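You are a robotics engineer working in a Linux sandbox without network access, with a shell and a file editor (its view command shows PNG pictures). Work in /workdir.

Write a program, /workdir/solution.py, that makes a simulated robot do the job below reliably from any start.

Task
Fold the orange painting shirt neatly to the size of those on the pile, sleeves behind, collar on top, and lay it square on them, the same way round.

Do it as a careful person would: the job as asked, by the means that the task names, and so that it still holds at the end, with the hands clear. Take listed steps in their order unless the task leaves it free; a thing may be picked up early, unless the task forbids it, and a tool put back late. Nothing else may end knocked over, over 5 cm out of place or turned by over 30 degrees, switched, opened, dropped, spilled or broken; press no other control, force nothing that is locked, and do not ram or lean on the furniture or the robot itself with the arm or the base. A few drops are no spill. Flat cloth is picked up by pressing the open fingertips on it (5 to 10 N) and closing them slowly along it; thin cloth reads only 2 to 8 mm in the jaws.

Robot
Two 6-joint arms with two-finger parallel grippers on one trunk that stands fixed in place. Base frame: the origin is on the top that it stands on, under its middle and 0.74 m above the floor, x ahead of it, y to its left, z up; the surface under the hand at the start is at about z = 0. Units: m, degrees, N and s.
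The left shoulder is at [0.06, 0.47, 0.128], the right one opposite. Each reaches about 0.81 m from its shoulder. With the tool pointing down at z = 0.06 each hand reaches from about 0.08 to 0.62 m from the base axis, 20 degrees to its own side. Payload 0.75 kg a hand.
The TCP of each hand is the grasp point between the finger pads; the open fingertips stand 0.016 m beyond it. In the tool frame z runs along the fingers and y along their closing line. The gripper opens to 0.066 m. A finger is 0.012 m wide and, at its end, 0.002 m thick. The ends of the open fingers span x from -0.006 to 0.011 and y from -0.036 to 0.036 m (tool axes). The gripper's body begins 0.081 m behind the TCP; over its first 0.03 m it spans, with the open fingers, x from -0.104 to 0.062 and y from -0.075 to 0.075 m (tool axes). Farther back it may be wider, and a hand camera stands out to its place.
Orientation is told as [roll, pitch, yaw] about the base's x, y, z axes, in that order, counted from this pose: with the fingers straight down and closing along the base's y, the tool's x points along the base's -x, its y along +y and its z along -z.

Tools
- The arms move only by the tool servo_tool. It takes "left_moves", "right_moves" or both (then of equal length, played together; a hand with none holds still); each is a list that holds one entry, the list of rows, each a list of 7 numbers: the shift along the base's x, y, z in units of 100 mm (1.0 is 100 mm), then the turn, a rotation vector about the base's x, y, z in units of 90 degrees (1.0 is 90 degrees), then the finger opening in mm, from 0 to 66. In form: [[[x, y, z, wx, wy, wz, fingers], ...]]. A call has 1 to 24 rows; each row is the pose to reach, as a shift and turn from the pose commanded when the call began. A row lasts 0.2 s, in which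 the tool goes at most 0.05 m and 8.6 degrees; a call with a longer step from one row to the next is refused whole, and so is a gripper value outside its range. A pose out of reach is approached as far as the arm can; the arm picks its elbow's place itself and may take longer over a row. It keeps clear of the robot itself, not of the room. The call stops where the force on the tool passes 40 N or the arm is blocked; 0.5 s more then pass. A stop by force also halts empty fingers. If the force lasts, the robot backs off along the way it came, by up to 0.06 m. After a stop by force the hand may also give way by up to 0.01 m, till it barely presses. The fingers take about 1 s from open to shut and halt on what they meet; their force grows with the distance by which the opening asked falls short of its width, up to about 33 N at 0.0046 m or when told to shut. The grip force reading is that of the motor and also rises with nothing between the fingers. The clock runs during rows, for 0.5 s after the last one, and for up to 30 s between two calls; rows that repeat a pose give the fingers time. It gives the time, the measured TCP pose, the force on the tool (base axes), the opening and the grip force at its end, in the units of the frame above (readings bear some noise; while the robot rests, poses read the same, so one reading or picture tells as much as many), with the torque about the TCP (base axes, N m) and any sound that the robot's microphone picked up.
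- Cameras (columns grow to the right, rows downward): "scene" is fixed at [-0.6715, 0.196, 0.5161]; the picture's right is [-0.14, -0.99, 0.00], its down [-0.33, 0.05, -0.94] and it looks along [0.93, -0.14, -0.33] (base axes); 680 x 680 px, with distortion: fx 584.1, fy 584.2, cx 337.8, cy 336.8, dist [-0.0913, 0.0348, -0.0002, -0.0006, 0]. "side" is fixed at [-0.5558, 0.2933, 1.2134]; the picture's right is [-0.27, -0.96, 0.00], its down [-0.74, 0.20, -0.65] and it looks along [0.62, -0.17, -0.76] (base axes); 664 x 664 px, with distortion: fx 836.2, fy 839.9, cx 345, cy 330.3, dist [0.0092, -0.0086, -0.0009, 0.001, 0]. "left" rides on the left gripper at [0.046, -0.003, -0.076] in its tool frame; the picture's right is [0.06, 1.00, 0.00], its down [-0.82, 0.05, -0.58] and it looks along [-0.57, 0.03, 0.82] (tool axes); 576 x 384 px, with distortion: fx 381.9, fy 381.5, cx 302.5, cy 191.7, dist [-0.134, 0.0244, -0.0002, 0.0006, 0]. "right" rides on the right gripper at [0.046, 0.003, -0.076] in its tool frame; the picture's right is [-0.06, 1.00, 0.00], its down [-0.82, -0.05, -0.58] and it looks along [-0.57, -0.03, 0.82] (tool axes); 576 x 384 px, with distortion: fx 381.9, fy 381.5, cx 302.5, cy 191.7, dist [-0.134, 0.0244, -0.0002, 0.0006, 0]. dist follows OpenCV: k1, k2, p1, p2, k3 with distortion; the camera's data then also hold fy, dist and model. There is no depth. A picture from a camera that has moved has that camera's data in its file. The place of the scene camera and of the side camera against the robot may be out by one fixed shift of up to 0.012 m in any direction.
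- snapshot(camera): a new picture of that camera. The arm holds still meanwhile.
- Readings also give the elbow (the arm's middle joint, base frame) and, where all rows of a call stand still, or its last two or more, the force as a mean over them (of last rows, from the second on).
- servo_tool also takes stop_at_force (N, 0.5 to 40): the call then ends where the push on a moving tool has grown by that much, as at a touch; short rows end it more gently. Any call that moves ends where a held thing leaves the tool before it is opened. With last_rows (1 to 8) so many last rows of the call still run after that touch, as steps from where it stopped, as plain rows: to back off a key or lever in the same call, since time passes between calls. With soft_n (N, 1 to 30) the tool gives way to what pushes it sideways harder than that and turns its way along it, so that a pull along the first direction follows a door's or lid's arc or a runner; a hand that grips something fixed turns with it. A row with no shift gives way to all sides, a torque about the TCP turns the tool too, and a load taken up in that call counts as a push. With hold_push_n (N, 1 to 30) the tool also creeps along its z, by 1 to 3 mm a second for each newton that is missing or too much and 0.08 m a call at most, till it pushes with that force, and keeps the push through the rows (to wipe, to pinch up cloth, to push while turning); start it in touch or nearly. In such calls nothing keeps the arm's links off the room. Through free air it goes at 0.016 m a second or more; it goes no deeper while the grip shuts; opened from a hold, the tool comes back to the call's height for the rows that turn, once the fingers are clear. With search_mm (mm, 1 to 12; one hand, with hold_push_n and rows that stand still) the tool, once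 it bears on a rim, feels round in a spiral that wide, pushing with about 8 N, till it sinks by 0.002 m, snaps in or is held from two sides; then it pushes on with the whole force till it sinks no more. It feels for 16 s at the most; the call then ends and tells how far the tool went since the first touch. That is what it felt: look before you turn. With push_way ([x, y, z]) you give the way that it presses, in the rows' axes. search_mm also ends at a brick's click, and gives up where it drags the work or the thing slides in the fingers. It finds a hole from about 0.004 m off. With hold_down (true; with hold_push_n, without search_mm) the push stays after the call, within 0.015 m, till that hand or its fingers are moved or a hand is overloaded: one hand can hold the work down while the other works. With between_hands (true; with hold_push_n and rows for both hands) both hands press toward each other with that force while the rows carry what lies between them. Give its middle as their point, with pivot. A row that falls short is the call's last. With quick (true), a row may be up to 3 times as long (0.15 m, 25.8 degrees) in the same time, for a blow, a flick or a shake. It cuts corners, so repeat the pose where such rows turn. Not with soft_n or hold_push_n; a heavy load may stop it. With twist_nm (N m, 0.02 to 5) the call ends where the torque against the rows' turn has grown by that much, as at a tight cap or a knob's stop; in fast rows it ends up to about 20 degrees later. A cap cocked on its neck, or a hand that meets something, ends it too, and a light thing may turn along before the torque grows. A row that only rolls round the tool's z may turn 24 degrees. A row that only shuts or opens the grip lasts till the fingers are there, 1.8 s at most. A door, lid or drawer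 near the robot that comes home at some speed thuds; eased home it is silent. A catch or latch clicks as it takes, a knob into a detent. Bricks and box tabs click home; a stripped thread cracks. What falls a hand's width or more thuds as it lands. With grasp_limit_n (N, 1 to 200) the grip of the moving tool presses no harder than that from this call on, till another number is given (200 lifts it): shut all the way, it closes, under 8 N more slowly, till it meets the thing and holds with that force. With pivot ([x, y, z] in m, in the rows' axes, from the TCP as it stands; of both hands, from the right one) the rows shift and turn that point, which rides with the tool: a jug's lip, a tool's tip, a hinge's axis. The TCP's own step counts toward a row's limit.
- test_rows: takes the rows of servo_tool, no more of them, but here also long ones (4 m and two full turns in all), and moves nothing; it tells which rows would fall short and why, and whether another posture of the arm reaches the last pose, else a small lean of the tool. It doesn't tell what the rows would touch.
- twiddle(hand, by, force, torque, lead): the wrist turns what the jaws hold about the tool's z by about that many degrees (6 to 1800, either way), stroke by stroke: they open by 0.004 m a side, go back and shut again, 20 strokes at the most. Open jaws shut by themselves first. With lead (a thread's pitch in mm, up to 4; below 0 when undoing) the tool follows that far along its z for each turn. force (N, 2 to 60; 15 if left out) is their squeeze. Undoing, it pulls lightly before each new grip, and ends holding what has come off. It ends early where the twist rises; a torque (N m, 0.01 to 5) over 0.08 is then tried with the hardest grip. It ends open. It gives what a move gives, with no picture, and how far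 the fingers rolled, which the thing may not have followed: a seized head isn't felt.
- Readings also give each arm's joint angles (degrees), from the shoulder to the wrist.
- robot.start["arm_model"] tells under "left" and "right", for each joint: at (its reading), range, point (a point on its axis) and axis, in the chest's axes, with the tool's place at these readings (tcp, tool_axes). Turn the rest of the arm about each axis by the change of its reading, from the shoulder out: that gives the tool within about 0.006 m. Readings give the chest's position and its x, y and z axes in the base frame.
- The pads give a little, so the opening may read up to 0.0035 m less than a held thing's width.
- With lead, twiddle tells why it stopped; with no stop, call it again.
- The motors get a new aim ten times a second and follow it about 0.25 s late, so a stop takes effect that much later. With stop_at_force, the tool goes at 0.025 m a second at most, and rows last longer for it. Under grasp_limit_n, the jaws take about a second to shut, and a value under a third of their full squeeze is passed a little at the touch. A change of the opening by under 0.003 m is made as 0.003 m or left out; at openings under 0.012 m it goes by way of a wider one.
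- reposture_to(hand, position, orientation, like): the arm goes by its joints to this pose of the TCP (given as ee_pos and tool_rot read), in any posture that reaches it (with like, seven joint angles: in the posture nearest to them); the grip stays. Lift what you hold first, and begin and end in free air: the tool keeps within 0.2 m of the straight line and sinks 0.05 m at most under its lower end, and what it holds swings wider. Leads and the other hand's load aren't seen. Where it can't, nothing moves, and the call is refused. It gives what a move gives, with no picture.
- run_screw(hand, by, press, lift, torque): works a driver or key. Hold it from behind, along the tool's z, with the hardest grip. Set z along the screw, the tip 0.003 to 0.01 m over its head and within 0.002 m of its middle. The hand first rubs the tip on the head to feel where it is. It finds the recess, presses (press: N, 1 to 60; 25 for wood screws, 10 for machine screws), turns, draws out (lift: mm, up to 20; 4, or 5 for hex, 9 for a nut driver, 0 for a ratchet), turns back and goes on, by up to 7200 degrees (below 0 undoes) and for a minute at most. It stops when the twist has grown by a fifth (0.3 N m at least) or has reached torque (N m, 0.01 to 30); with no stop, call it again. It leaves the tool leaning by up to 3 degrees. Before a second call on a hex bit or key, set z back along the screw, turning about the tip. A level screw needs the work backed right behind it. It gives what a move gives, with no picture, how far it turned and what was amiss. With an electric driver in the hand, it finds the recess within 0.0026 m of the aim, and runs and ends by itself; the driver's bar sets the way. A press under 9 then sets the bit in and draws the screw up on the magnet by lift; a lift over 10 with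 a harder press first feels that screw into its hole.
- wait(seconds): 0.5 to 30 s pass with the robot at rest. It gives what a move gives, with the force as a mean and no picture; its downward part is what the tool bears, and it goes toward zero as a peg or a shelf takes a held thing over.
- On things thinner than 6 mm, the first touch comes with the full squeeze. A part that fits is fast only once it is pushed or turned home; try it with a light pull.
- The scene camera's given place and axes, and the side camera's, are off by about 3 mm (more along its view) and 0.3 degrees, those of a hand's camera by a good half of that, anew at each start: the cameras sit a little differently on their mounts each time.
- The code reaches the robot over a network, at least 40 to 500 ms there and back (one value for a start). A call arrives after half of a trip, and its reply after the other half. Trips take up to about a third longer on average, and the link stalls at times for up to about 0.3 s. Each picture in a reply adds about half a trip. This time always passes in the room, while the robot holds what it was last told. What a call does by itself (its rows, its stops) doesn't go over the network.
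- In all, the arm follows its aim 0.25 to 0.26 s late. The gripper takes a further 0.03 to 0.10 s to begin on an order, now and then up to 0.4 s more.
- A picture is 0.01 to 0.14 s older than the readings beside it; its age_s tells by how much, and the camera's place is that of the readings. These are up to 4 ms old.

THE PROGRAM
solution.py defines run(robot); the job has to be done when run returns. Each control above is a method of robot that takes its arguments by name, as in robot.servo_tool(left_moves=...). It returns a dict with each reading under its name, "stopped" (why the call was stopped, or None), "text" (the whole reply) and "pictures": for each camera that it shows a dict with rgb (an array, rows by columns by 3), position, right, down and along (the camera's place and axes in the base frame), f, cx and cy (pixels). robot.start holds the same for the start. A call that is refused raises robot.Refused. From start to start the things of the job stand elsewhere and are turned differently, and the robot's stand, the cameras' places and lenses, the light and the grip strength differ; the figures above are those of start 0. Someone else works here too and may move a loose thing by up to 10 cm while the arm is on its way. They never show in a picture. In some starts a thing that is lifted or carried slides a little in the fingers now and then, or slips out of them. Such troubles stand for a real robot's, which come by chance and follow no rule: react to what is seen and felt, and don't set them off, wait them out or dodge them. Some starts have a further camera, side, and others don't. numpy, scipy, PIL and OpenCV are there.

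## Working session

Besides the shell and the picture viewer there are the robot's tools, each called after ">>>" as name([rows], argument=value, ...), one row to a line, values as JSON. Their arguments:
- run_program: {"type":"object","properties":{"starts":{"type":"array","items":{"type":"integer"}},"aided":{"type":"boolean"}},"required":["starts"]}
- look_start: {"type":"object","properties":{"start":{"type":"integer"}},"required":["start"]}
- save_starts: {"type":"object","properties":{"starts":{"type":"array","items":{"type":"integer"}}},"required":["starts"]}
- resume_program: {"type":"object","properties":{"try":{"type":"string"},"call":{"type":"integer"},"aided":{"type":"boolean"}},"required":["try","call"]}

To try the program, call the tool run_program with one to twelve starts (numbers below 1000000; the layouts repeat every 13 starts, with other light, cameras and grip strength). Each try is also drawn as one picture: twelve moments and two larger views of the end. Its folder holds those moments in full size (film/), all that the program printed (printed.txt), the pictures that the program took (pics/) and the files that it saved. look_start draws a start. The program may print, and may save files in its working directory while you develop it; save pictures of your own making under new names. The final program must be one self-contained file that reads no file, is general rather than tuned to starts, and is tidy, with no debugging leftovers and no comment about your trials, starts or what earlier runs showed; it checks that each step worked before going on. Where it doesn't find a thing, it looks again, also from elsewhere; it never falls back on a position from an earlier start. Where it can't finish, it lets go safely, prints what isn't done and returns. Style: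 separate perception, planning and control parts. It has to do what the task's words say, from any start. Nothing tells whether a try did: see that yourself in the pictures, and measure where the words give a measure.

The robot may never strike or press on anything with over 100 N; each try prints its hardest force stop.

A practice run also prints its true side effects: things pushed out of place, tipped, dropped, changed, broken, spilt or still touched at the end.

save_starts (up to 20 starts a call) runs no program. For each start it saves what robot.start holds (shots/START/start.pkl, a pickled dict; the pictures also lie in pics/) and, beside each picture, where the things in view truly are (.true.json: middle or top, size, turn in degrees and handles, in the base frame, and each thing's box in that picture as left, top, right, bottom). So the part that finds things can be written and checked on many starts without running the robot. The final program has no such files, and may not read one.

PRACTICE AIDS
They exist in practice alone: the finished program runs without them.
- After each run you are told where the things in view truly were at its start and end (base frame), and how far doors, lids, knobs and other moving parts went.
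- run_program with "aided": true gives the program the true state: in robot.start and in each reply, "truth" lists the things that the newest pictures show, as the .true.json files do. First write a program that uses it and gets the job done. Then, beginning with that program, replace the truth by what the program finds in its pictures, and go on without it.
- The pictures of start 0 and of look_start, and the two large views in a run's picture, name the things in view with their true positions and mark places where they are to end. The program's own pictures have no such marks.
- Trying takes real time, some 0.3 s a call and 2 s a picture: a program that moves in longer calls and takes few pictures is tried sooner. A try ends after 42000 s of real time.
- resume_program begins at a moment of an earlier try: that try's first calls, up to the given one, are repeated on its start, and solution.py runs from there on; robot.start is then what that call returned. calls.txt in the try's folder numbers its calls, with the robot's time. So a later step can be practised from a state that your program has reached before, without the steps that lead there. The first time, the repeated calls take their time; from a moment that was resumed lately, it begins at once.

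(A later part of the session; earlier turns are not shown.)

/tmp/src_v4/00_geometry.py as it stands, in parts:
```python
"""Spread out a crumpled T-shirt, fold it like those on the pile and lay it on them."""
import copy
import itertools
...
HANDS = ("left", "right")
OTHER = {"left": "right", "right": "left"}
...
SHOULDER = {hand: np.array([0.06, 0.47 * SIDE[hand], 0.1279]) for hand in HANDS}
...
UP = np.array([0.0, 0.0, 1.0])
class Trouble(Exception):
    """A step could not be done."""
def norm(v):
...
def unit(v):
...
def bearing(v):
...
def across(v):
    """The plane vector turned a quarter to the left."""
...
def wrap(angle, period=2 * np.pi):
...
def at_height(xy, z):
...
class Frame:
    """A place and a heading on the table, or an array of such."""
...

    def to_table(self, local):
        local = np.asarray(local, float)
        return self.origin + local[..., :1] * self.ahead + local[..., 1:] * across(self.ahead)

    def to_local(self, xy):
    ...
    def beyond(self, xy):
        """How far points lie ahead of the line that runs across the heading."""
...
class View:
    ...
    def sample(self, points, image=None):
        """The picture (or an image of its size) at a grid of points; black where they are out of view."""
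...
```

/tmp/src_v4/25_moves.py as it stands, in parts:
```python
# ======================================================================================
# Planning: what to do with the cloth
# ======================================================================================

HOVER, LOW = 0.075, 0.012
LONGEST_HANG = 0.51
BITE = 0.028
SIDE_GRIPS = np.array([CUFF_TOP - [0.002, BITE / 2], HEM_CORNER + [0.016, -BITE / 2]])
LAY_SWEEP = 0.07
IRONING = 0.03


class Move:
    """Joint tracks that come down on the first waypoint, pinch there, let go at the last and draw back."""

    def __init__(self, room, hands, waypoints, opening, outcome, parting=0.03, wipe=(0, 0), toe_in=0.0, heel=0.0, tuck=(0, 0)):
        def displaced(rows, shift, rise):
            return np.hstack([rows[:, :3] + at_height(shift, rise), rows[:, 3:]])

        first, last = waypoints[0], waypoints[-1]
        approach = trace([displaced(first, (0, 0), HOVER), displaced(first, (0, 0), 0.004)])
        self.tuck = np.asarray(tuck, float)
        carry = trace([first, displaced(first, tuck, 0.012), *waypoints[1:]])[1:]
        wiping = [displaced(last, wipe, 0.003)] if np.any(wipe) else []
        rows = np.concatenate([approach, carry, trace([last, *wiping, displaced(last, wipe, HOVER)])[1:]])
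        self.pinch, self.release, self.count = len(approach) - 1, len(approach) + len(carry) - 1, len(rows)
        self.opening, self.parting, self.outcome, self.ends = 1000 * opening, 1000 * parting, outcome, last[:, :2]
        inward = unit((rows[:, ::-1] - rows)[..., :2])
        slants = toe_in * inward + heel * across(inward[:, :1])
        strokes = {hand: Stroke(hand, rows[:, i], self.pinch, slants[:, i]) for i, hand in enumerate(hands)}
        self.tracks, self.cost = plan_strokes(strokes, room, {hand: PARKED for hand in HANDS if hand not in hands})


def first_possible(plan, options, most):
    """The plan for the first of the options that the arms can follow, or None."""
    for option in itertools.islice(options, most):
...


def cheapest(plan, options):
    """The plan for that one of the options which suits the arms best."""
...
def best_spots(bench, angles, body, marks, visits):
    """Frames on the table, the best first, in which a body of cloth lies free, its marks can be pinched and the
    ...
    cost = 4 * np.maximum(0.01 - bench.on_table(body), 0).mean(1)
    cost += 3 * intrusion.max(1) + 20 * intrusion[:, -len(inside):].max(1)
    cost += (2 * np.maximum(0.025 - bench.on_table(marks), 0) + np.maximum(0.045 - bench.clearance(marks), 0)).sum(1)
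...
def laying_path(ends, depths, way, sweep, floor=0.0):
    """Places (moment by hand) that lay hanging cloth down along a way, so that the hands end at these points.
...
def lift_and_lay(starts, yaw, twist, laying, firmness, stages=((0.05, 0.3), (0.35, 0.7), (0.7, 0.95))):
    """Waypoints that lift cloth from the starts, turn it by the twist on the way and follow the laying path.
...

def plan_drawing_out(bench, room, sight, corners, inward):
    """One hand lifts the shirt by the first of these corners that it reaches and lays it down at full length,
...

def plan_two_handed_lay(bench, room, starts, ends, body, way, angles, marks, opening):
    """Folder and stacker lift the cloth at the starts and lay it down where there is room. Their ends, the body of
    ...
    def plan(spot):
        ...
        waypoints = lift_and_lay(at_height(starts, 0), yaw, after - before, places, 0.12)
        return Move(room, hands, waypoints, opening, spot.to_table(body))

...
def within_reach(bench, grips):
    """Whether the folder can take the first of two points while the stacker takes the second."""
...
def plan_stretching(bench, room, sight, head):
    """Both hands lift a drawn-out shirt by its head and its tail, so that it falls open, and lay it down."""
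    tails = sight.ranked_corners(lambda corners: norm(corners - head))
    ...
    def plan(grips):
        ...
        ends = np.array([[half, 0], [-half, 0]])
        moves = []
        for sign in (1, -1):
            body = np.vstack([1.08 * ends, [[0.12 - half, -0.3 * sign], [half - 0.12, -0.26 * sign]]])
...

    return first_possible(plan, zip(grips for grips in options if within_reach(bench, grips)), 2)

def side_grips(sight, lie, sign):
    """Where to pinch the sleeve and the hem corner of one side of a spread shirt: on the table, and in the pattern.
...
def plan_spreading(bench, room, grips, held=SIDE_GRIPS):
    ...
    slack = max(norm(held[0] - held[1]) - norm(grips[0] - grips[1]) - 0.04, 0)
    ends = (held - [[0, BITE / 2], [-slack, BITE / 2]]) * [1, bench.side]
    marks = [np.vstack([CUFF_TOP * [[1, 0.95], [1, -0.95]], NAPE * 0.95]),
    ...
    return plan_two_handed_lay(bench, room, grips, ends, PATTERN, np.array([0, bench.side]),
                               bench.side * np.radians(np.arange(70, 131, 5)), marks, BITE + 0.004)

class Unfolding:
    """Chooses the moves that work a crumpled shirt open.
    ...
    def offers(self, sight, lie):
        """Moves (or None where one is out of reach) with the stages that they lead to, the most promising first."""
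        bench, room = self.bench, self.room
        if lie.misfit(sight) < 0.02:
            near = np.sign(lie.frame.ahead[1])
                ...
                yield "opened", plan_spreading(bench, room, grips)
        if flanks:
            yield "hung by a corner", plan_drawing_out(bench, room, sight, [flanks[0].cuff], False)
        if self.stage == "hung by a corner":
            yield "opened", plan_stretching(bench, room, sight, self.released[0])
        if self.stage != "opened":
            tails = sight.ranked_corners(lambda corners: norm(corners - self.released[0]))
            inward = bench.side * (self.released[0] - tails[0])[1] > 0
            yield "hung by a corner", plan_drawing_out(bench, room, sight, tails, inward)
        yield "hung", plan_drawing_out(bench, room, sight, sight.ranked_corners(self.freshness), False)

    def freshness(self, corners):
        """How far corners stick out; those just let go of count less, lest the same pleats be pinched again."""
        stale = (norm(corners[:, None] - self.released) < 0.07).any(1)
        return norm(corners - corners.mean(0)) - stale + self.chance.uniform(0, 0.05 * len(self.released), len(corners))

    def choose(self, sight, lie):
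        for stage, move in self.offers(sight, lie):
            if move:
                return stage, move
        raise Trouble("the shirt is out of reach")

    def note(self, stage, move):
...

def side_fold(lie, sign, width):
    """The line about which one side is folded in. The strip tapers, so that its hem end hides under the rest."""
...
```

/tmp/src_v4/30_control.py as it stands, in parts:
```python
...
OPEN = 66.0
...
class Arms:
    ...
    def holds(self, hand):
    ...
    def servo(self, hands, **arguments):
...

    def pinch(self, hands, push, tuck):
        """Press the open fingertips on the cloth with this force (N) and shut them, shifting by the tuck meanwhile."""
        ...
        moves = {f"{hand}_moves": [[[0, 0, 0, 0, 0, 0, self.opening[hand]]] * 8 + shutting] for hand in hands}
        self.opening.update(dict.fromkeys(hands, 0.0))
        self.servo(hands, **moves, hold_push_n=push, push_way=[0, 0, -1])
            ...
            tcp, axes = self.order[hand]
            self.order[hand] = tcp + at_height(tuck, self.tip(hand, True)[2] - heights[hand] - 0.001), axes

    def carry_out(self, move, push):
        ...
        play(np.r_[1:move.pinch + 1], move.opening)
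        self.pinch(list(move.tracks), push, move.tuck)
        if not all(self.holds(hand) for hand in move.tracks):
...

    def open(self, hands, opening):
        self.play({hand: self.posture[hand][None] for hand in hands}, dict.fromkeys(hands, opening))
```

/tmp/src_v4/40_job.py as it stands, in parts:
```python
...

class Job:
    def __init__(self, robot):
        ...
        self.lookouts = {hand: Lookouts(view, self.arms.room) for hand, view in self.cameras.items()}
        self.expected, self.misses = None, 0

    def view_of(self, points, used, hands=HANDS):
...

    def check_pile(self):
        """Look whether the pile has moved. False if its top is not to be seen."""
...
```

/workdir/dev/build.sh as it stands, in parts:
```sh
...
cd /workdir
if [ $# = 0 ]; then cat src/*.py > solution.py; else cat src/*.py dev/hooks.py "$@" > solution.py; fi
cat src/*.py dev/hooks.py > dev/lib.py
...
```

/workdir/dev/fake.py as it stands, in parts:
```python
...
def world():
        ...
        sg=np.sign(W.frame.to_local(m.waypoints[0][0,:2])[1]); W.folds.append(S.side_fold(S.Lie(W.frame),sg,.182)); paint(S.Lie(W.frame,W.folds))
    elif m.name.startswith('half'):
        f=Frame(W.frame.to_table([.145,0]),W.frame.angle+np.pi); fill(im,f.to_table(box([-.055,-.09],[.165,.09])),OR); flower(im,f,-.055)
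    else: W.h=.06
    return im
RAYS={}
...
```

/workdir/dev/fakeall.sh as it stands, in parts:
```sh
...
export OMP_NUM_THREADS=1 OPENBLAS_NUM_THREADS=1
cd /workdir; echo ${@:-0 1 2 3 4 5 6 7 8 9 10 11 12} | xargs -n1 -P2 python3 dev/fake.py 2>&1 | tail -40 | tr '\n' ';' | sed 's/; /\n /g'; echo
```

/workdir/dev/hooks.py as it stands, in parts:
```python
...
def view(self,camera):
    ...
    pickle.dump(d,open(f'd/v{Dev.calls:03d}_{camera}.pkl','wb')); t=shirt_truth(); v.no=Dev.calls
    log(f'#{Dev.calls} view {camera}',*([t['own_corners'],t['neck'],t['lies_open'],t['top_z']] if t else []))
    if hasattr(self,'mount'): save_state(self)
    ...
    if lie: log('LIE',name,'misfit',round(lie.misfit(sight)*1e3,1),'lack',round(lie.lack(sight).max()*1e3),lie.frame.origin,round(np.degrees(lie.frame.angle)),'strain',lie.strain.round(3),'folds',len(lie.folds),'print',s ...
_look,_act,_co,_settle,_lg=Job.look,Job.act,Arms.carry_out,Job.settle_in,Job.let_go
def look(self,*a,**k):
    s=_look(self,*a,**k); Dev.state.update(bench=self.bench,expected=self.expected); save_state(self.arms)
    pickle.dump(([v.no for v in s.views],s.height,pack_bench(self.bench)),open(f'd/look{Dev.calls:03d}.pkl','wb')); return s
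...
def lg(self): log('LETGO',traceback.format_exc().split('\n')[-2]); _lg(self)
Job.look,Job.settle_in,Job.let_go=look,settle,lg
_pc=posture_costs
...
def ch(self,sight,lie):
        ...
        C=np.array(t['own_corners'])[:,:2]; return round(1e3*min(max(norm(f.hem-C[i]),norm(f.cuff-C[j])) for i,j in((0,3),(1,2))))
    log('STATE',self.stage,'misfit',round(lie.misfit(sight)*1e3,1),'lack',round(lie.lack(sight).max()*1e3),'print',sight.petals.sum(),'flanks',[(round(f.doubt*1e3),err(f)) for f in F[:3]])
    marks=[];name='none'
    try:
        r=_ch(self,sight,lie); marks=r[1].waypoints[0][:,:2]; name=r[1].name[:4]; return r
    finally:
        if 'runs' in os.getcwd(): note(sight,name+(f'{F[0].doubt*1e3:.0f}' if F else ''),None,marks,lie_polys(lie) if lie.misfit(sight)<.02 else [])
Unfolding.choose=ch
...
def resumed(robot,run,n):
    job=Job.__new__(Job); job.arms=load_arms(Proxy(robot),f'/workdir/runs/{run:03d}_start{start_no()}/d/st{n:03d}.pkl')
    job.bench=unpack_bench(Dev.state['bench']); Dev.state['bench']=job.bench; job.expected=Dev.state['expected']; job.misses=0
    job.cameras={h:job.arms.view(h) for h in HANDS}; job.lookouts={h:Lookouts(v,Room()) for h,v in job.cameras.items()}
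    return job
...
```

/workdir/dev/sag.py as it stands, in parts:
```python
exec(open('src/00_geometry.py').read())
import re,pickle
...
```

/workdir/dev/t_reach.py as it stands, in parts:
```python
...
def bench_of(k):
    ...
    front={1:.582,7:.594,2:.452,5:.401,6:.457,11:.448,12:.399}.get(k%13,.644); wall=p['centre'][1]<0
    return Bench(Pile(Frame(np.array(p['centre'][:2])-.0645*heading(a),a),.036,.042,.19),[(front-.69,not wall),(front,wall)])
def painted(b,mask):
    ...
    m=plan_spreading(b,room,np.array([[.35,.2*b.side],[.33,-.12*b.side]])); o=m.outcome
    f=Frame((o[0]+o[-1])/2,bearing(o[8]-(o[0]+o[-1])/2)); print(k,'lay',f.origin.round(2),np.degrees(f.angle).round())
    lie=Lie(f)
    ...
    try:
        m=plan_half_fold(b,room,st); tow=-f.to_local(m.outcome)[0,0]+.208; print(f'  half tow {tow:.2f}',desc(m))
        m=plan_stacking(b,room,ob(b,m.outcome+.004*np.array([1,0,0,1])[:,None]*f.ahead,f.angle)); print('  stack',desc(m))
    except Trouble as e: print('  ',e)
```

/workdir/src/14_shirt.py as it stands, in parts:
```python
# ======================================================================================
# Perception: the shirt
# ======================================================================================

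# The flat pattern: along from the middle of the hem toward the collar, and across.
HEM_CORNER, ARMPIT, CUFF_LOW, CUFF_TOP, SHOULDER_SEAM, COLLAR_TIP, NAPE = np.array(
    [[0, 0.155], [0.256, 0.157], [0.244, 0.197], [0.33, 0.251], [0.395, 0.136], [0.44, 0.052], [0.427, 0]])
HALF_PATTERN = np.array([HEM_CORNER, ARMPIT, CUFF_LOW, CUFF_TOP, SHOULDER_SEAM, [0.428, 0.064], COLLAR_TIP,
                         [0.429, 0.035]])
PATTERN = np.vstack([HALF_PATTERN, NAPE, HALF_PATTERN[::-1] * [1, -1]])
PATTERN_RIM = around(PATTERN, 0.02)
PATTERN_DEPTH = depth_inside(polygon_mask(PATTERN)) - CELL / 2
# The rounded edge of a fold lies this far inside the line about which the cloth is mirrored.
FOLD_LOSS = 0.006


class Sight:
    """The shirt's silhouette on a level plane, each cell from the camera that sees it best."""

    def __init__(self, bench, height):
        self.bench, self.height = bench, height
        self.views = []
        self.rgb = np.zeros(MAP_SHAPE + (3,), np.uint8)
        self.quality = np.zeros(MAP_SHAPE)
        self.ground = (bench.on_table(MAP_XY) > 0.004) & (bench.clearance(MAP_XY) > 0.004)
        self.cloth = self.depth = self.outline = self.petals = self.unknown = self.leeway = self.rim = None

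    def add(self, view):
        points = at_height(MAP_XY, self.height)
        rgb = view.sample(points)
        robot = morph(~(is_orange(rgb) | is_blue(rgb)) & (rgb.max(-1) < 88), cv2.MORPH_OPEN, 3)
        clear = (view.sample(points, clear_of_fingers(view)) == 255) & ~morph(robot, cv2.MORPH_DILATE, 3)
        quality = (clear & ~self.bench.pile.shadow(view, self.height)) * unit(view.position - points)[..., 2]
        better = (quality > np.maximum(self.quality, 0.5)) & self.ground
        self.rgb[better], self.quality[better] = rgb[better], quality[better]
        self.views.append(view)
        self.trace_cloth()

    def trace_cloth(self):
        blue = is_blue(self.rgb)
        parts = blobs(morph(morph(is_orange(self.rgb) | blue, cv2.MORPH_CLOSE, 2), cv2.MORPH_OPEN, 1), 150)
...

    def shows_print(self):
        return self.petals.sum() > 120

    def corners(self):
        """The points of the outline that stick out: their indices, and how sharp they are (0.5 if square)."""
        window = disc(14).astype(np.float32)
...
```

```bash
cd /workdir && cat > /tmp/e.py <<'EOF'
from ed import *
M='src/25_moves.py'
between(M,'HOVER, LOW =','def first_possible','''HOVER, LOW = 0.075, 0.012
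LONGEST_HANG = 0.51
BITE = 0.028
SIDE_GRIPS = np.array([CUFF_TOP - [0.002, BITE / 2], HEM_CORNER + [0.016, -BITE / 2]])


class Move:
    """Joint tracks that come down on the first waypoint, pinch there, let go at the last and draw back.

    The fingers begin at the opening and let go by the parting; the wipe then brushes the pinched bit flat. Two hands
    that work close together toe in (radians), which keeps their wrists apart. The outcome outlines where the cloth
    is to lie afterwards.
    """

    def __init__(self, room, hands, waypoints, outcome, opening=BITE + 0.004, parting=0.022, wipe=(0, 0), toe_in=0.0):
        def displaced(rows, shift, rise):
            return np.hstack([rows[:, :3] + at_height(shift, rise), rows[:, 3:]])

        first, last = waypoints[0], waypoints[-1]
        approach = trace([displaced(first, (0, 0), HOVER), displaced(first, (0, 0), 0.004)])
        carry = trace([first, displaced(first, (0, 0), LOW), *waypoints[1:]])[1:]
        wiping = [displaced(last, wipe, 0.003)] if np.any(wipe) else []
        rows = np.concatenate([approach, carry, trace([last, *wiping, displaced(last, wipe, HOVER)])[1:]])
        self.pinch, self.release, self.count = len(approach) - 1, len(approach) + len(carry) - 1, len(rows)
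        self.opening, self.parting, self.outcome, self.ends = 1000 * opening, 1000 * parting, outcome, last[:, :2]
        slants = toe_in * unit((rows[:, ::-1] - rows)[..., :2])
        strokes = {hand: Stroke(hand, rows[:, i], self.pinch, slants[:, i]) for i, hand in enumerate(hands)}
        self.tracks, self.cost = plan_strokes(strokes, room, {hand: PARKED for hand in HANDS if hand not in hands})


''')
sub(M,'''    cost += 3 * intrusion.max(1) + 20''','''    cost += 2 * np.maximum(0.04 - bench.pile.distance(body).min(1), 0)
    cost += 3 * intrusion.max(1) + 20''')
between(M,'def plan_drawing_out','def plan_two_handed_lay','''def plan_one_handed_lay(bench, room, hand, grip, inward, floor=0.0):
    """One hand lifts the shirt at a grip and lays it down at full length, with that end toward the pile (inward) or
    away from it. The stacker cannot reach so far, and only brings it over."""
    length = LONGEST_HANG if hand == bench.folder else LONGEST_HANG / 2
    body = box([0.02 - length, -0.08], [0, 0.08])
    laying = laying_path(np.zeros((1, 2)), [length], np.array([1.0, 0]), 0.05, floor=0.008)
    visits = {OTHER[hand]: np.array([[0 if inward else 0.08 - length, 0, 0]]), hand: laying[[0, 2, -1], 0]}
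    angles = bench.side * np.radians(np.arange(70, 111, 10) - 180 * inward)
    spot = next(best_spots(bench, angles, body, np.array([[0, 0], [0.03 - length, 0]]), visits))
    waypoints = lift_and_lay(at_height(grip.origin[None], floor + 0.004), grip.angle, 0,
                             at_height(spot.to_table(laying[..., :2]), laying[..., 2]), 0)
    waypoints[0][:, 4] = 0.5
    return Move(room, [hand], waypoints, spot.to_table(body), opening=0.036, parting=0.04)


def plan_drawing_out(bench, room, sight, corners, inward):
    """Lay the shirt out by the first of these corners that a hand reaches."""
    return first_possible(lambda hand, corner: plan_one_handed_lay(bench, room, hand, sight.grip_at(corner), inward),
                          itertools.product((bench.folder, bench.stacker), corners[:4]), 8)


def plan_clearing(bench, room):
    """Take the shirt off the pile."""
    grip = Frame(bench.pile.frame.to_table([0.02, 0]), bench.pile.frame.angle)
    return plan_one_handed_lay(bench, room, bench.stacker, grip, False, bench.pile.height + 0.01)


''')
sub(M,'way, angles, marks, opening):','way, angles, marks):')
sub(M,'return Move(room, hands, waypoints, opening, spot.to_table(body))','return Move(room, hands, waypoints, spot.to_table(body), parting=0.026, wipe=0.02 * spot.turned(way))')
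between(M,'''        moves = []
        for sign in (1, -1):''','    return first_possible(plan, zip(grips for','''        body = np.vstack([1.08 * ends, np.array([[0.12 - half, 0.3], [half - 0.12, 0.26]]) * [1, bench.side]])
        marks = [body[[2]] * 0.95, ends[[1]] - [0, 0.02 * bench.side]]
        return plan_two_handed_lay(bench, room, grips, ends, body, np.array([0, -bench.side]),
                                   bench.side * np.radians(np.arange(60, 98, 7.5)), marks)

''')
sub(M,'''    return first_possible(plan, zip(grips for grips in options if within_reach(bench, grips)), 2)''','''    return next(filter(None, (plan(grips) for grips in options if within_reach(bench, grips))), None)''')
sub(M,'''so that it falls open, and lay it down."""''','''so that it falls open, and lay it down away
    from the robot."""''')
sub(M,'ends = (held - [[0, BITE / 2], [-slack, BITE / 2]]) * [1, bench.side]','ends = (held + [[0.018, -BITE / 2], [0.018 + slack, -BITE / 2]]) * [1, bench.side]')
sub(M,', marks, BITE + 0.004)',', marks)')
between(M,'        if lie.misfit(sight) < 0.02:','            near =','''        if lie.misfit(sight) < 0.022 and sight.share() > 0.8:
''')
between(M,'''        if flanks:
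''','    def freshness','''        if flanks:
            yield "hung by a corner", plan_drawing_out(bench, room, sight, [flanks[0].cuff], True)
        if self.stage == "hung by a corner":
            yield "opened", plan_stretching(bench, room, sight, self.released[0])
        if self.stage != "opened":
            tails = sight.ranked_corners(lambda corners: norm(corners - self.released[0]))
            inward = bench.side * (self.released[0] - tails[0])[1] > 0
            yield "hung by a corner", plan_drawing_out(bench, room, sight, tails, inward)
        ajar = sight.share() > 0.45
        yield ("hung by a corner" if ajar else "hung",
               plan_drawing_out(bench, room, sight, sight.ranked_corners(self.freshness), ajar))

''')
between(M,'def side_fold(',None,'')
open('/workdir/src/27_folds.py','w').write('''# ======================================================================================
# Planning: folding the shirt and stacking it
# ======================================================================================

WIPE = 0.03
TOE_IN = 0.2
CORNER_INSET = 0.024
# How far from its shoulder a hand can pinch with its fingers upright, and how far it can carry.
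PINCH_REACH, CARRY_REACH = 0.605, 0.775
# A folded shirt's upper and lower halves are together this long; the rest goes into its round crease.
BOTH_HALVES = 0.398


def side_fold(lie, sign, width):
    """The line about which one side is folded in. The strip tapers, so that its hem end hides under the chest."""
    ends = lie.place((np.array([[0, -0.007], [0.42, 0.003]]) + [0, width / 2 + FOLD_LOSS]) * [1, sign])
    return Frame(ends.mean(0), bearing(ends[1] - ends[0]) + sign * np.pi / 2)


def plan_side_fold(bench, room, sight, lie, sign, fold):
    """Both hands carry a sleeve and a hem corner over a fold line, low enough to leave the rest of the cloth lying."""
    grips, _ = side_grips(sight, lie, sign)
    reach, landing = fold.beyond(grips) - [0.009, 0.005], np.array([0.018, 0.014])
    arc = ((0, 0, 0, 3), (0.5, 0.5, 0.014, 1), (1, 0.8, 0.012, 1), (1.5, 0.5, landing + 0.004, 1), (2, 0, landing, 3))
    waypoints = [waypoint(at_height(grips - (travel * reach)[:, None] * fold.ahead, rise * reach + lift),
                          fold.angle + np.pi / 2, firmness) for travel, rise, lift, firmness in arc]
    outcome = np.where(fold.beyond(lie.place(PATTERN))[:, None] > 0, fold.origin, lie.place(PATTERN))
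    return Move(room, [bench.folder, bench.stacker], waypoints, outcome, wipe=-WIPE * fold.ahead)


def plan_lengthwise(room, strip, lanes, stages, outcome):
    """Both hands pinch an end of the strip in two lanes and go through stages (station, height), last hemward."""
    firmness = np.r_[3, np.ones(len(stages) - 2), 3]
    waypoints = [waypoint(at_height(strip.places(station, lanes), height), strip.frame.angle + np.pi / 2, firm)
                 for (station, height), firm in zip(stages, firmness)]
    return cheapest(lambda *hands: Move(room, hands, waypoints, strip.frame.to_table(outcome),
                                        wipe=-WIPE * strip.frame.ahead, toe_in=TOE_IN), itertools.permutations(HANDS))


def last_within(bench, strip, lanes, reach):
    """The farthest station of the strip at which the stacker has one of the lanes within this reach."""
    stations = np.arange(-0.1, 0.7, 0.002)
    spans = norm(strip.places(stations[:, None], lanes) - SHOULDER[bench.stacker][:2]).min(1)
    return stations[spans <= max(reach, spans.min())].max()


def plan_towing(bench, room, strip):
    """Draw the strip by its hem, over the pile if need be, until both hands can reach its shoulders."""
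    lanes = strip.lanes(0.02, CORNER_INSET)
    hem, shoulders = strip.limits(lanes)
    tow = max(shoulders.mean() - last_within(bench, strip, lanes, PINCH_REACH), 0.05)
    landing = bench.pile.height + 0.026 if bench.pile.distance(strip.places(-tow, lanes)).min() < 0.06 else LOW
    stages = [(hem + BITE / 2, 0), (hem + 0.03, 0.08), (hem + 0.05 - tow, 0.09), (hem + 0.02 - tow, landing)]
    return plan_lengthwise(room, strip, lanes, stages, strip.corners() - [tow, 0])


def plan_half_fold(bench, room, strip):
    """Draw the strip off the pile by its shoulders, then fold them over its hem, which brings the chest on top."""
    lanes = strip.lanes(strip.length - 0.05, CORNER_INSET)
    shoulders = strip.limits(lanes)[1]
    stations = np.arange(-0.1, strip.length, 0.005)
    crowded = bench.pile.distance(strip.places(stations[:, None], np.linspace(*lanes, 5))).min(1) < 0.03
    clear = stations[crowded].max(initial=stations[0]) + 0.055

    def plan(reach):
        travel, farthest = 2 * bench.pile.length - 0.098, last_within(bench, strip, lanes, reach)
        # Lifting the shoulders higher draws the strip on as well, where the reach runs out.
        gain = np.clip(clear + travel - farthest, 0, 0.025)
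        turn_back, height = min(clear + travel - gain, farthest), 0.12 + 2.4 * gain
        end = turn_back + gain - travel
        stages = [(shoulders - BITE / 2, 0), (shoulders + 0.03, 0.06), (turn_back, height), (turn_back, height),
                  (end + 0.185, 0.13), (end + 0.085, 0.12), (end, 0.03)]
        outcome = box([end - 0.055, -strip.width / 2], [end + 0.175, strip.width / 2])
        return plan_lengthwise(room, strip, lanes, stages, outcome)

    return first_possible(plan, zip(CARRY_REACH - np.arange(0, 0.08, 0.02)), 4)


def place_on_pile(pile, packet):
    """The frame in which the folded shirt lies square on the pile."""
    return Frame(pile.frame.to_table([(pile.length - packet.length) / 2 - pile.tail, 0]), pile.frame.angle)


def plan_carrying(bench, room, packet, source, target):
    """Both hands take the folded shirt by its sides, where they hold its hem too, from one frame to another."""
    hands = [bench.folder, bench.stacker]
    signs = np.sign(bench.side * bench.pile.frame.ahead[0]) * np.array([1, -1])
    station = min(BOTH_HALVES - packet.length - 0.022, packet.length - 0.06)
    held = np.column_stack([[station] * 2, signs * (packet.width / 2 - 0.02)])
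    grips, ends = source.to_table(held), target.to_table(held)
    floors = [(bench.pile.height + 0.004) * (bench.pile.distance(points.mean(0)) < 0) for points in (grips, ends)]
    laying = laying_path(ends, held[:, 0], target.ahead, 0.015, floors[1] + 0.012)
    before, after = wrap(bearing(np.array([grips[0] - grips[1], ends[0] - ends[1]])) - bench.side * np.pi / 2)
    waypoints = lift_and_lay(at_height(grips, floors[0] + 0.004), source.angle, after - before, laying, 0.5,
                             ((0.05, 0.4), (0.15, 0.9), (0.45, 1), (0.75, 1)))
    return Move(room, hands, waypoints, target.to_table(packet.corners()), opening=0.046, parting=0.026,
                wipe=0.02 * signs[:, None] * across(target.ahead), toe_in=TOE_IN)


''')
sub('src/00_geometry.py','''    def to_table(self, local):
        local = np.asarray(local, float)
        return self.origin + local[..., :1] * self.ahead + local[..., 1:] * across(self.ahead)
''','''    def turned(self, local):
        local = np.asarray(local, float)
        return local[..., :1] * self.ahead + local[..., 1:] * across(self.ahead)

    def to_table(self, local):
        return self.origin + self.turned(local)
''')
S='src/14_shirt.py'
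sub(S,'''    def shows_print(self):''','''    def share(self):
        """The silhouette's area against that of the flat shirt."""
        return 0.0 if self.cloth is None else self.cloth.sum() / (PATTERN_DEPTH > -CELL / 2).sum()

    def shows_print(self):''')
between(S,'''    def corners(self):
        return box''',None,'''    def lanes(self, station, inset):
        """Two offsets from the middle that lie so far inside the cloth's sides at a station."""
        return np.array(self.limits(station, 1)) + [inset, -inset]

    def places(self, stations, lanes):
        return self.frame.to_table(np.stack(np.broadcast_arrays(stations, lanes), -1))

    def corners(self):
        return box([0, -self.width / 2], [self.length, self.width / 2])


class Packet(Oblong):
    """The folded shirt. Its length is told by its chest, as the pile may hide the tips of its collar."""

    def __init__(self, sight, chest):
        super().__init__(sight, chest.angle)
        self.chest, self.collar = chest, chest.to_table([FLOWER_TO_COLLAR - DOMING, 0])
        self.length = self.frame.beyond(self.collar)

    def is_like(self, pile, ease):
        nape = self.collar - (COLLAR_TIP - NAPE)[0] * self.chest.ahead
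        return (abs(self.length - pile.length - 0.004) < 0.015 + ease
                and abs(self.width - pile.width - 0.008) < 0.015 + ease and self.bulge < 0.012 + ease
                and abs(self.frame.to_local(nape)[1]) < 0.02 + ease and read_map(self.sight.leeway, nape) > -0.014)

    def frame_with(self, chest):
        """Where the packet lies if its chest is seen there."""
        return Frame(chest.to_table(self.chest.to_local(self.frame.origin)),
                     self.frame.angle + chest.angle - self.chest.angle)


def overhang(view, pile):
    """How far cloth reaches beyond the pile's edges."""
    cloth = morph(is_orange(view.sample(at_height(MAP_XY, pile.height + PACKET_HEIGHT / 2))), cv2.MORPH_OPEN, 1)
    return pile.distance(outline(blobs(cloth, 1)[0])).max()


''')
sub(S,'FOLD_LOSS = 0.006\n','''FOLD_LOSS = 0.006
# Freshly folded, the shirt is about this high, and its domed chest this much shorter than a flat one.
PACKET_HEIGHT, DOMING = 0.036, 0.012
''')
C='src/30_control.py'
between(C,'    def pinch(','        self.opening.update','''    def pinch(self, hands, push):
        """Press the open fingertips on the cloth with this force (N) and shut them."""
        heights = {hand: self.tip(hand, True)[2] for hand in hands}
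        moves = {f"{hand}_moves": [[[0, 0, 0, 0, 0, 0, opening] for opening in [self.opening[hand]] * 8 + [0]]]
                 for hand in hands}
''')
sub(C,'tcp + at_height(tuck, self.tip(hand, True)[2] - heights[hand] - 0.001), axes','tcp + (self.tip(hand, True)[2] - heights[hand] - 0.001) * UP, axes')
sub(C,'push, move.tuck)','push)')
J='src/40_job.py'
sub(J,'''class Job:''','''MOST_ATTEMPTS, MOST_MOVES = 15, 60


class Job:''')
sub(J,'''# ======================================================================================


MOST''','''# ======================================================================================

MOST''')
sub(J,'''        self.expected, self.misses = None, 0
''','''        self.sight = self.expected = None
        self.moves = self.misses = 0
        self.stacked = False

    def ease(self):
        """By how much (m) the checks' own margins are given up as the work drags on."""
        return 0.004 * np.clip((self.moves - 12) / 24, 0, 1)
''')
between(J,'    def check_pile',None,'''    def chest_on(self, corners, height, near):
        """The chest of the folded shirt that lies about there, or None; and the view that shows it."""
        used, depth = {}, depth_inside(polygon_mask(corners))
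        for margin in (0.025, 0.08, 0.14):
            view = self.view_of(at_height(MAP_XY[depth > -margin], height), used, [self.bench.stacker])
            chest = find_chest(view, height, near)
            if chest:
                break
        return chest, view

    def check_pile(self):
        """Look whether the pile has moved. False if its top is not to be seen."""
        pile = self.bench.pile
        chest, _ = self.chest_on(pile.corners(), pile.height, pile.frame.origin)
        pile.frame = chest or pile.frame
        return chest is not None

    def survey(self, height):
        """Take pictures until the whole silhouette of the shirt is known, or the whole table is seen."""
        self.sight, used = Sight(self.bench, height), {}
        wanted = (depth_inside(polygon_mask(hull(self.expected))) > -0.02) & self.sight.ground
        for _ in range(7):
            self.sight.add(self.view_of(at_height(MAP_XY[wanted if wanted.any() else self.sight.ground], height), used))
            wanted = self.sight.gaps()
            if wanted.sum() < 25:
                break
        if self.sight.cloth is not None:
            self.expected = self.sight.outline
        return self.sight

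    def look(self, height=0.008):
        if self.survey(height).share() < 0.15:
            raise Trouble("the shirt is not where it was left")
        return self.sight

    def act(self, move):
        """Carry out a move. False if a pinch missed, which leaves the cloth as it lay; the next one presses harder."""
        if move is None:
            raise Trouble("the shirt is out of reach")
        self.moves += 1
        done = self.arms.carry_out(move, min(7 + 3 * self.misses, 13))
        self.misses = 0 if done else self.misses + 1
        if done:
            self.expected = move.outcome
        return done

    def insist(self, plan):
        """Carry out what plan makes of the newest sight of the shirt, looking again after a missed pinch."""
        for _ in range(3):
            if self.act(plan(self.sight)):
                return
            self.look(self.sight.height)
        raise Trouble("the fingers got no hold on the cloth")

    def let_go(self):
        """Put down what the hands still hold on the free half of the table, and lift them clear."""
        arms, bench = self.arms, self.bench
        holding = [hand for hand in HANDS if arms.holds(hand)]
        for hand in sorted(HANDS, key=lambda hand: (hand in holding, bool(bench) and hand == bench.folder)):
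            tip = arms.tip(hand)
            try:
                if hand in holding and arms.opening[OTHER[hand]] > 0 and tip[2] > 0.05:
                    arms.go({OTHER[hand]: PARKED})
                    spot, top = np.array([0.25, bench.side * (0.28 if hand == bench.folder else 0.15)]), max(tip[2], 0.3)
                    arms.lead(hand, [at_height(spot * [1, 0.2], top), at_height(spot, 0.05)])
                arms.open([hand], max(arms.opening[hand], 30))
                if arms.tip(hand)[2] < 0.12:
                    arms.lead(hand, [at_height(arms.tip(hand), 0.13)])
            except Trouble:
                arms.drop(hand)

    def spread(self):
        """Work the shirt open until it lies flat on its front; gives how it lies."""
        unfolding = Unfolding(self.bench, self.arms.room)
        while self.moves < MOST_MOVES:
            covered = self.stacked or not self.check_pile()
            sight, self.stacked = self.survey(0.004), False
            if covered and sight.share() < 0.1:
                self.stacked = not self.act(plan_clearing(self.bench, self.arms.room)) and self.misses < 3
                continue
            if sight.cloth is None:
                raise Trouble("the shirt was not found")
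            lie = fit_flat(sight)
            if is_flat(sight, lie, self.ease()) and not sight.shows_print():
                return lie
            stage, move = unfolding.choose(sight, lie)
            if self.act(move):
                unfolding.note(stage, move)
        raise Trouble("the shirt would not lie flat")

    def fold_sides(self, lie):
        """Fold both sides with their sleeves onto the back; gives the heading of the strip that this makes."""
        bench = self.bench
        for sign in np.sign(lie.frame.ahead[1]) * np.array([-1, 1]):
            fold = side_fold(lie, sign, bench.pile.width)
            self.insist(lambda sight: plan_side_fold(bench, self.arms.room, sight, lie, sign, fold))
            lie = Lie(lie.frame, lie.folds + [fold], lie.strain).refined(self.look()).refined(self.sight)
            if not is_flat(self.sight, lie, 0.004 + self.ease()):
                raise Trouble("a side did not stay folded in")
        strip = Oblong(self.sight, lie.frame.angle)
        if abs(strip.width - bench.pile.width - 0.002) > 0.018 + self.ease() or strip.bulge > 0.02:
            raise Trouble("the sides are not folded to the pile's width")
        return strip.frame.angle

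    def fold_in_half(self, angle):
        bench, room = self.bench, self.arms.room
        self.check_pile()
        self.insist(lambda sight: plan_towing(bench, room, Oblong(sight, angle)))
        strip = Oblong(self.look(), angle)
        if abs(strip.width - bench.pile.width) > 0.03 or abs(wrap(strip.frame.angle - angle)) > 0.25:
            raise Trouble("the sides came open")
        self.insist(lambda sight: plan_half_fold(bench, room, Oblong(sight, angle)))

    def inspect(self):
        """The folded shirt on the table, if it is neat."""
        self.check_pile()
        rim = hull(self.look(PACKET_HEIGHT / 2).outline)
        chest, _ = self.chest_on(rim, PACKET_HEIGHT, rim[np.argmax(self.bench.pile.distance(rim))])
        packet = chest and Packet(self.sight, chest)
        if not (packet and packet.is_like(self.bench.pile, self.ease())):
            raise Trouble("the shirt is not folded like the others")
        return packet

    def stack(self):
        """Lay the folded shirt on the pile; if it comes to lie askew, take it down and lay it again."""
        bench, room, pile = self.bench, self.arms.room, self.bench.pile
        for _ in range(4):
            packet = self.inspect()
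            target = place_on_pile(pile, packet)
            self.stacked = True
            if self.act(plan_carrying(bench, room, packet, packet.frame, target)):
                chest, view = self.chest_on(pile.corners(), pile.height + PACKET_HEIGHT, pile.frame.origin)
                if chest is None:
                    raise Trouble("the shirt came open on the pile")
                lying = packet.frame_with(chest)
                gaps = pile.frame.to_local(lying.to_table(packet.corners())) - pile.frame.to_local(pile.corners())
                if max(np.abs(gaps).max(), overhang(view, pile)) < 0.023 + self.ease():
                    return
                if not self.act(plan_carrying(bench, room, packet, lying, packet.frame)):
                    break
            self.stacked = False
        raise Trouble("the shirt does not lie square on the pile")


def run(robot):
    job = Job(robot)
    for _ in range(MOST_ATTEMPTS):
        try:
            if job.bench is None:
                job.settle_in()
            job.fold_in_half(job.fold_sides(job.spread()))
            job.stack()
            fault = None
        except (Trouble, ValueError, IndexError) as trouble:
            fault = trouble
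            job.let_go()
        if fault is None or job.moves >= MOST_MOVES:
            break
    with contextlib.suppress(Trouble):
        job.arms.take_up({})
    print(f"Not done: the shirt is not folded and on the pile, as {fault}." if fault else "The shirt lies on the pile.")
''')
sub('src/00_geometry.py','import copy','import contextlib\nimport copy')
between(C,'    def open(',None,'''    def open(self, hands, opening):
        self.play({hand: self.posture[hand][None] for hand in hands}, dict.fromkeys(hands, opening))

    def drop(self, hand):
        """Open a hand where it stands, whatever else has failed."""
        self.opening[hand] = OPEN
        with contextlib.suppress(Trouble):
            self.servo([hand], **{f"{hand}_moves": [[[0, 0, 0, 0, 0, 0, OPEN]]]})


''')
sub(M,'''    def choose(self, sight, lie):
        for stage, move in self.offers(sight, lie):
            if move:
                return stage, move
        raise Trouble("the shirt is out of reach")
''','''    def choose(self, sight, lie):
        return next(((stage, move) for stage, move in self.offers(sight, lie) if move), (self.stage, None))
''')
sub(M,'# Planning: what to do with the cloth','# Planning: spreading the shirt out')
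H='dev/hooks.py'
sub(H,'Job.look,Job.act,Arms.carry_out','Job.survey,Job.act,Arms.carry_out')
sub(H,'Job.look,Job.settle_in,Job.let_go=look','Job.survey,Job.settle_in,Job.let_go=look')
sub(H,"Dev.state.update(bench=self.bench,expected=self.expected)","Dev.state.update(bench=self.bench,expected=self.expected,moves=self.moves)")
sub(H,"r=_ch(self,sight,lie); marks=r[1].waypoints[0][:,:2]; name=r[1].name[:4]; return r","""r=_ch(self,sight,lie)
        if r[1]: marks=r[1].waypoints[0][:,:2]; name=r[1].name[:4]
        return r""")
sub(H,"job.misses=0\n","job.misses=0; job.moves=Dev.state.get('moves',0); job.stacked=False\n")
sub(H,"'print',sight.petals.sum(),'flanks'","'share',round(sight.share(),2),'print',sight.petals.sum(),'flanks'")
sub(H,"[t['own_corners'],t['neck'],t['lies_open'],t['top_z']]","[t['own_corners'],t['neck'],t['lies_open'],t['top_z'],'C',t['corners']]")
open('/workdir/'+H,'a').write('''
_isf=is_flat
def is_flat(sight,lie,ease=0):
    r=_isf(sight,lie,ease)
    if (r or lie.folds) and 'runs' in os.getcwd():
        note(sight,('side' if lie.folds else 'flat')+('' if r else 'BAD'),lie); log('halfwidths',[(-f.beyond(lie.place([[0,0],[.42,0]]))-FOLD_LOSS).round(3) for f in lie.folds])
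    return r
def od(o): return f'{o.frame.origin.round(3)} {np.degrees(wrap(o.frame.angle)):.1f} L {o.length:.3f} W {o.width:.3f} bulge {o.bulge:.3f} widths {np.diff(o.limits([.02,o.length/2,o.length-.05],1),axis=0)[0]}'
_pt,_ph,_il,_oh,_st=plan_towing,plan_half_fold,Packet.is_like,overhang,Job.stack
def plan_towing(b,r,s): log('STRIP',od(s)); return _pt(b,r,s)
def plan_half_fold(b,r,s):
    log('TOWED',od(s))
    if 'runs' in os.getcwd(): note(s.sight,'towed',polys=[s.frame.to_table(s.corners())])
    return _ph(b,r,s)
def il(s,pile,ease):
    r=_il(s,pile,ease); Dev.packet=s; log('PACKET',r,od(s),'flower',s.frame.to_local(s.chest.origin),'collar',s.frame.to_local(s.collar),'nape',read_map(s.sight.leeway,s.collar-.013*s.chest.ahead).round(3))
    if 'runs' in os.getcwd(): closeup(s.sight.views[0],s.frame.to_table([.115,0]),s.frame.angle,.018,'packet'+('' if r else 'BAD'))
    return r
Packet.is_like=il
def overhang(v,pile):
    r=_oh(v,pile); c=find_chest(v,pile.height+PACKET_HEIGHT,pile.frame.origin); f=Dev.packet.frame_with(c); T=place_on_pile(pile,Dev.packet)
    log('TOP overhang',round(r,3),'shift',T.to_local(f.to_table([.11,0]))-[.11,0],'turn',np.degrees(wrap(f.angle-T.angle)).round(1),'gaps',np.abs(pile.frame.to_local(f.to_table(Dev.packet.corners()))-pile.frame.to_local(pile.corners())).max().round(3))
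    closeup(v,pile.corners().mean(0),pile.frame.angle,pile.height+.02,'piled'); return r
_run=run
def run(robot):
    try: _run(Proxy(robot))
    except TimeUp: print('dev time limit')
''')
open('/workdir/dev/x6.py','w').write('LIMIT=9000\n')
EOF
dev/py /tmp/e.py; dev/build.sh dev/x6.py; cat > /tmp/e.py <<'EOF'
from ed import *
between('dev/t_reach.py',"    try:\n        m=plan_half_fold",None,'''    try:
        m=plan_towing(b,room,st); tow=st.length-st.frame.beyond(m.outcome).max(); print(f'  tow {tow:.2f}',desc(m))
        top=Oblong(painted(b,(lie.depth(MAP_XY+tow*f.ahead)>0)&(b.pile.distance(MAP_XY)>.02)),f.angle)
        m=plan_half_fold(b,room,top); print(f'  fold h {m.waypoints[2][0,2]:.2f} gap {b.pile.distance(around(m.outcome,.01)).min():.3f}',desc(m))
        p=ob(b,m.outcome,f.angle+np.pi); T=place_on_pile(b.pile,p)
        m=plan_carrying(b,room,p,p.frame,T); print('  carry',desc(m))
        m=plan_clearing(b,room); print('  clear',round(m.cost,2),end='')
        m=plan_carrying(b,room,p,T,p.frame); print('  back',desc(m))
    except Trouble as e: print('  ',e)
''')
sub('dev/t_reach.py','.036,.042,.19)','.036,.049,.176)'); sub('dev/t_reach.py','.182)','.176)')
between('dev/fake.py',"    elif m.name.startswith('half'):","    return im",'''    elif m.name=='towing': fill(im,m.outcome,OR)
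    elif m.name.startswith('half'):
        o=m.outcome; f=Frame((o[1]+o[2])/2,S.bearing(o[0]-o[1])); f=Frame(f.to_table([.064,0]),f.angle); fill(im,f.to_table(box([-.064,-.09],[.161,.09])),OR); flower(im,f)
    else: W.h=.07
''')
sub('dev/fake.py','.182)','.176)')
EOF
dev/py /tmp/e.py; cd dev; (OMP_NUM_THREADS=1 ./py t_reach.py 0 1 2 3 4 5 6 > /tmp/a.txt 2>&1 & OMP_NUM_THREADS=1 ./py t_reach.py 7 8 9 10 11 12 > /tmp/b.txt 2>&1; wait); cat /tmp/a.txt /tmp/b.txt | sed 's/tilt/t/g; s/ tw-\?0\b//g; s/cost //; s/ n [0-9]*//'
```

```text
built
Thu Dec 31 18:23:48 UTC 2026
Traceback (most recent call last):
  File "/workdir/dev/t_reach.py", line 23, in <module>
    m=plan_spreading(b,room,np.array([[.35,.2*b.side],[.33,-.12*b.side]])); o=m.outcome
  File "/workdir/dev/lib.py", line 1237, in plan_spreading
    return plan_two_handed_lay(bench, room, grips, ends, PATTERN, np.array([0, bench.side]),
  File "/workdir/dev/lib.py", line 1168, in plan_two_handed_lay
    laying = laying_path(ends, ends @ way - (body @ way).min(), way, LAY_SWEEP)
                                                                     ^^^^^^^^^
NameError: name 'LAY_SWEEP' is not defined
Traceback (most recent call last):
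  File "/workdir/dev/t_reach.py", line 23, in <module>
    m=plan_spreading(b,room,np.array([[.35,.2*b.side],[.33,-.12*b.side]])); o=m.outcome
  File "/workdir/dev/lib.py", line 1237, in plan_spreading
    return plan_two_handed_lay(bench, room, grips, ends, PATTERN, np.array([0, bench.side]),
  File "/workdir/dev/lib.py", line 1168, in plan_two_handed_lay
    laying = laying_path(ends, ends @ way - (body @ way).min(), way, LAY_SWEEP)
                                                                     ^^^^^^^^^
NameError: name 'LAY_SWEEP' is not defined
```

```bash
cd /workdir && sed -i 's/^LONGEST_HANG = 0.51/LONGEST_HANG, LAY_SWEEP = 0.51, 0.07/' src/25_moves.py && dev/build.sh dev/x6.py; cat > dev/tr.sh <<'EOF'
#!/bin/bash
cd /workdir/dev; export OMP_NUM_THREADS=1 OPENBLAS_NUM_THREADS=1; (./py t_reach.py 0 1 2 3 4 5 6 > /tmp/a.txt 2>&1 & ./py t_reach.py 7 8 9 10 11 12 > /tmp/b.txt 2>&1; wait); cat /tmp/a.txt /tmp/b.txt | sed 's/tilt/t/g; s/ tw-\?[0-3]\b//g; s/cost //; s/ n [0-9]*//; s/ 0\./ ./g; s/r0\././g' | tr -d '\n' | sed 's/\([0-9]* lay\)/\n\1/g'; echo
EOF
chmod +x dev/tr.sh; sed -i "s/print(k,'lay'/print(' ',k,'lay'/" dev/t_reach.py; dev/tr.sh
```

```text
built
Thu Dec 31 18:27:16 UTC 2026
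  
0 lay [ .28 -0.02] 95.0   the arms cannot follow the path  
1 lay [ .22 -0.1 ] 90.0   the arms cannot follow the path  
2 lay [0.22 .08] -95.0  tow .22 2.21 | r .55 t11 .75 t62 tw-41 | l .47 t16 .31 t16  fold h .12 gap .025 .13 | l .58 t11 .41 t6 | r .41 t16 .58 t16  carry .19 | r .52 t12 .66 t29 | l .49 t41 .21 t12  clear .02  back .87 | r .66 t45 tw-20 .52 t15 | l .21 t11 .49 t32 tw-7  
3 lay [ .22 -0.12] 90.0  tow .19 2.39 | r .43 t16 .29 t16 | l .58 t11 .75 t62 tw39  fold h .12 gap .019 .08 | l .43 t16 .63 t21 | r .58 t11 .36 t6  carry 1.13 | l .60 t14 .72 t48 | r .39 t27 tw10 .31 t12  clear .01   the left hand cannot follow the path  
4 lay [ .22 -0.08] 90.0  tow .23 2.33 | r .46 t21 .29 t16 | l .54 t8 .75 t62 tw39  fold h .16 gap .027 .14 | l .43 t16 .55 t16 | r .58 t11 .45 t2  carry 1.29 | l .53 t15 .71 t44 tw-10 | r .49 t27 .26 t15  clear .04  back 2.26 | l .71 t44 .53 t18 tw10 | r .26 t11 .49 t22  
5 lay [0.22 .06] -95.0  tow .24 2.21 | r .53 t7 .75 t62 tw-41 | l .48 t21 .31 t16  fold h .12 gap .009 .12 | l .58 t3 .40 t11 | r .41 t11 .58 t12  carry .46 | r .54 t11 .65 t28 | l .50 t41 .18 t30 tw7  clear .03  back .81 | r .65 t23 .54 t16 tw7 | l .18 t47 tw-10 .50 t38 tw-7  
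6 lay [0.22 .1 ] -95.0  tow .20 2.20 | r .57 t11 .75 t62 tw-41 | l .45 t16 .31 t16  fold h .12 gap .023 .12 | l .58 t6 .39 t6 | r .41 t16 .59 t17  carry .16 | r .54 t11 .67 t32 | l .47 t37 .19 t19  clear .03  back .66 | r .67 t36 tw17 .54 t12 | l .19 t19 .48 t27 tw-7  
7 lay [ .22 -0.08] 90.0  tow .23 2.33 | r .46 t21 .29 t16 | l .54 t8 .75 t62 tw39  fold h .12 gap .028 .12 | l .43 t11 .57 t11 | r .58 t26 .43 t26  carry 1.08 | l .54 t14 .65 t24 | r .47 t31 .24 t14 tw-10  clear .02  back 2.45 | l .65 t35 tw-17 .54 t15 | r .24 t12 .47 t25  
8 lay [ .22 -0.12] 90.0  tow .19 2.39 | r .43 t16 .29 t16 | l .58 t11 .75 t62 tw39  fold h .12 gap .023 .08 | l .43 t16 .62 t19 | r .58 t11 .37 t6  carry 1.12 | l .59 t14 .71 t43 | r .40 t27 .28 t20 tw-10  clear .02  back 4.48 | l .71 t50 tw-34 .59 t13 tw50 | r .28 t21 tw-10 .40 t13  
9 lay [ .22 -0.12] 90.0  tow .19 2.39 | r .43 t16 .29 t16 | l .58 t11 .75 t62 tw39  fold h .12 gap .026 .08 | l .43 t16 .61 t18 | r .58 t11 .38 t6  carry 1.20 | l .58 t13 .75 t58 tw-18 | r .41 t27 .24 t13  clear .03  back 2.53 | l .75 t60 tw-20 .58 t9 | r .24 t11 .41 t29 tw-7  
10 lay [ .22 -0.08] 90.0  tow .23 2.33 | r .46 t21 .29 t16 | l .54 t8 .75 t62 tw39  fold h .12 gap .022 .12 | l .43 t11 .57 t11 | r .58 t26 .43 t26  carry 1.18 | l .54 t12 .66 t28 | r .47 t31 .26 t12 tw-20  clear .01  back 2.23 | l .66 t39 tw10 .54 t15 | r .27 t12 .46 t11 tw20  
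11 lay [0.22 .06] -95.0  tow .24 2.21 | r .53 t7 .75 t62 tw-41 | l .48 t21 .31 t16  fold h .12 gap .033 .18 | l .57 t3 .46 t6 | r .41 t11 .51 t11   the left hand cannot follow the path  
12 lay [0.22 .06] -95.0  tow .24 2.21 | r .53 t7 .75 t62 tw-41 | l .48 t21 .31 t16  fold h .12 gap .010 .10 | l .58 t6 .40 t6 | r .41 t11 .58 t12  carry .28 | r .53 t11 .62 t18 | l .49 t37 .20 t26  clear .03  back 3.07 | r .62 t12 .53 t14 | l .20 t21 .51 t19 tw9
```

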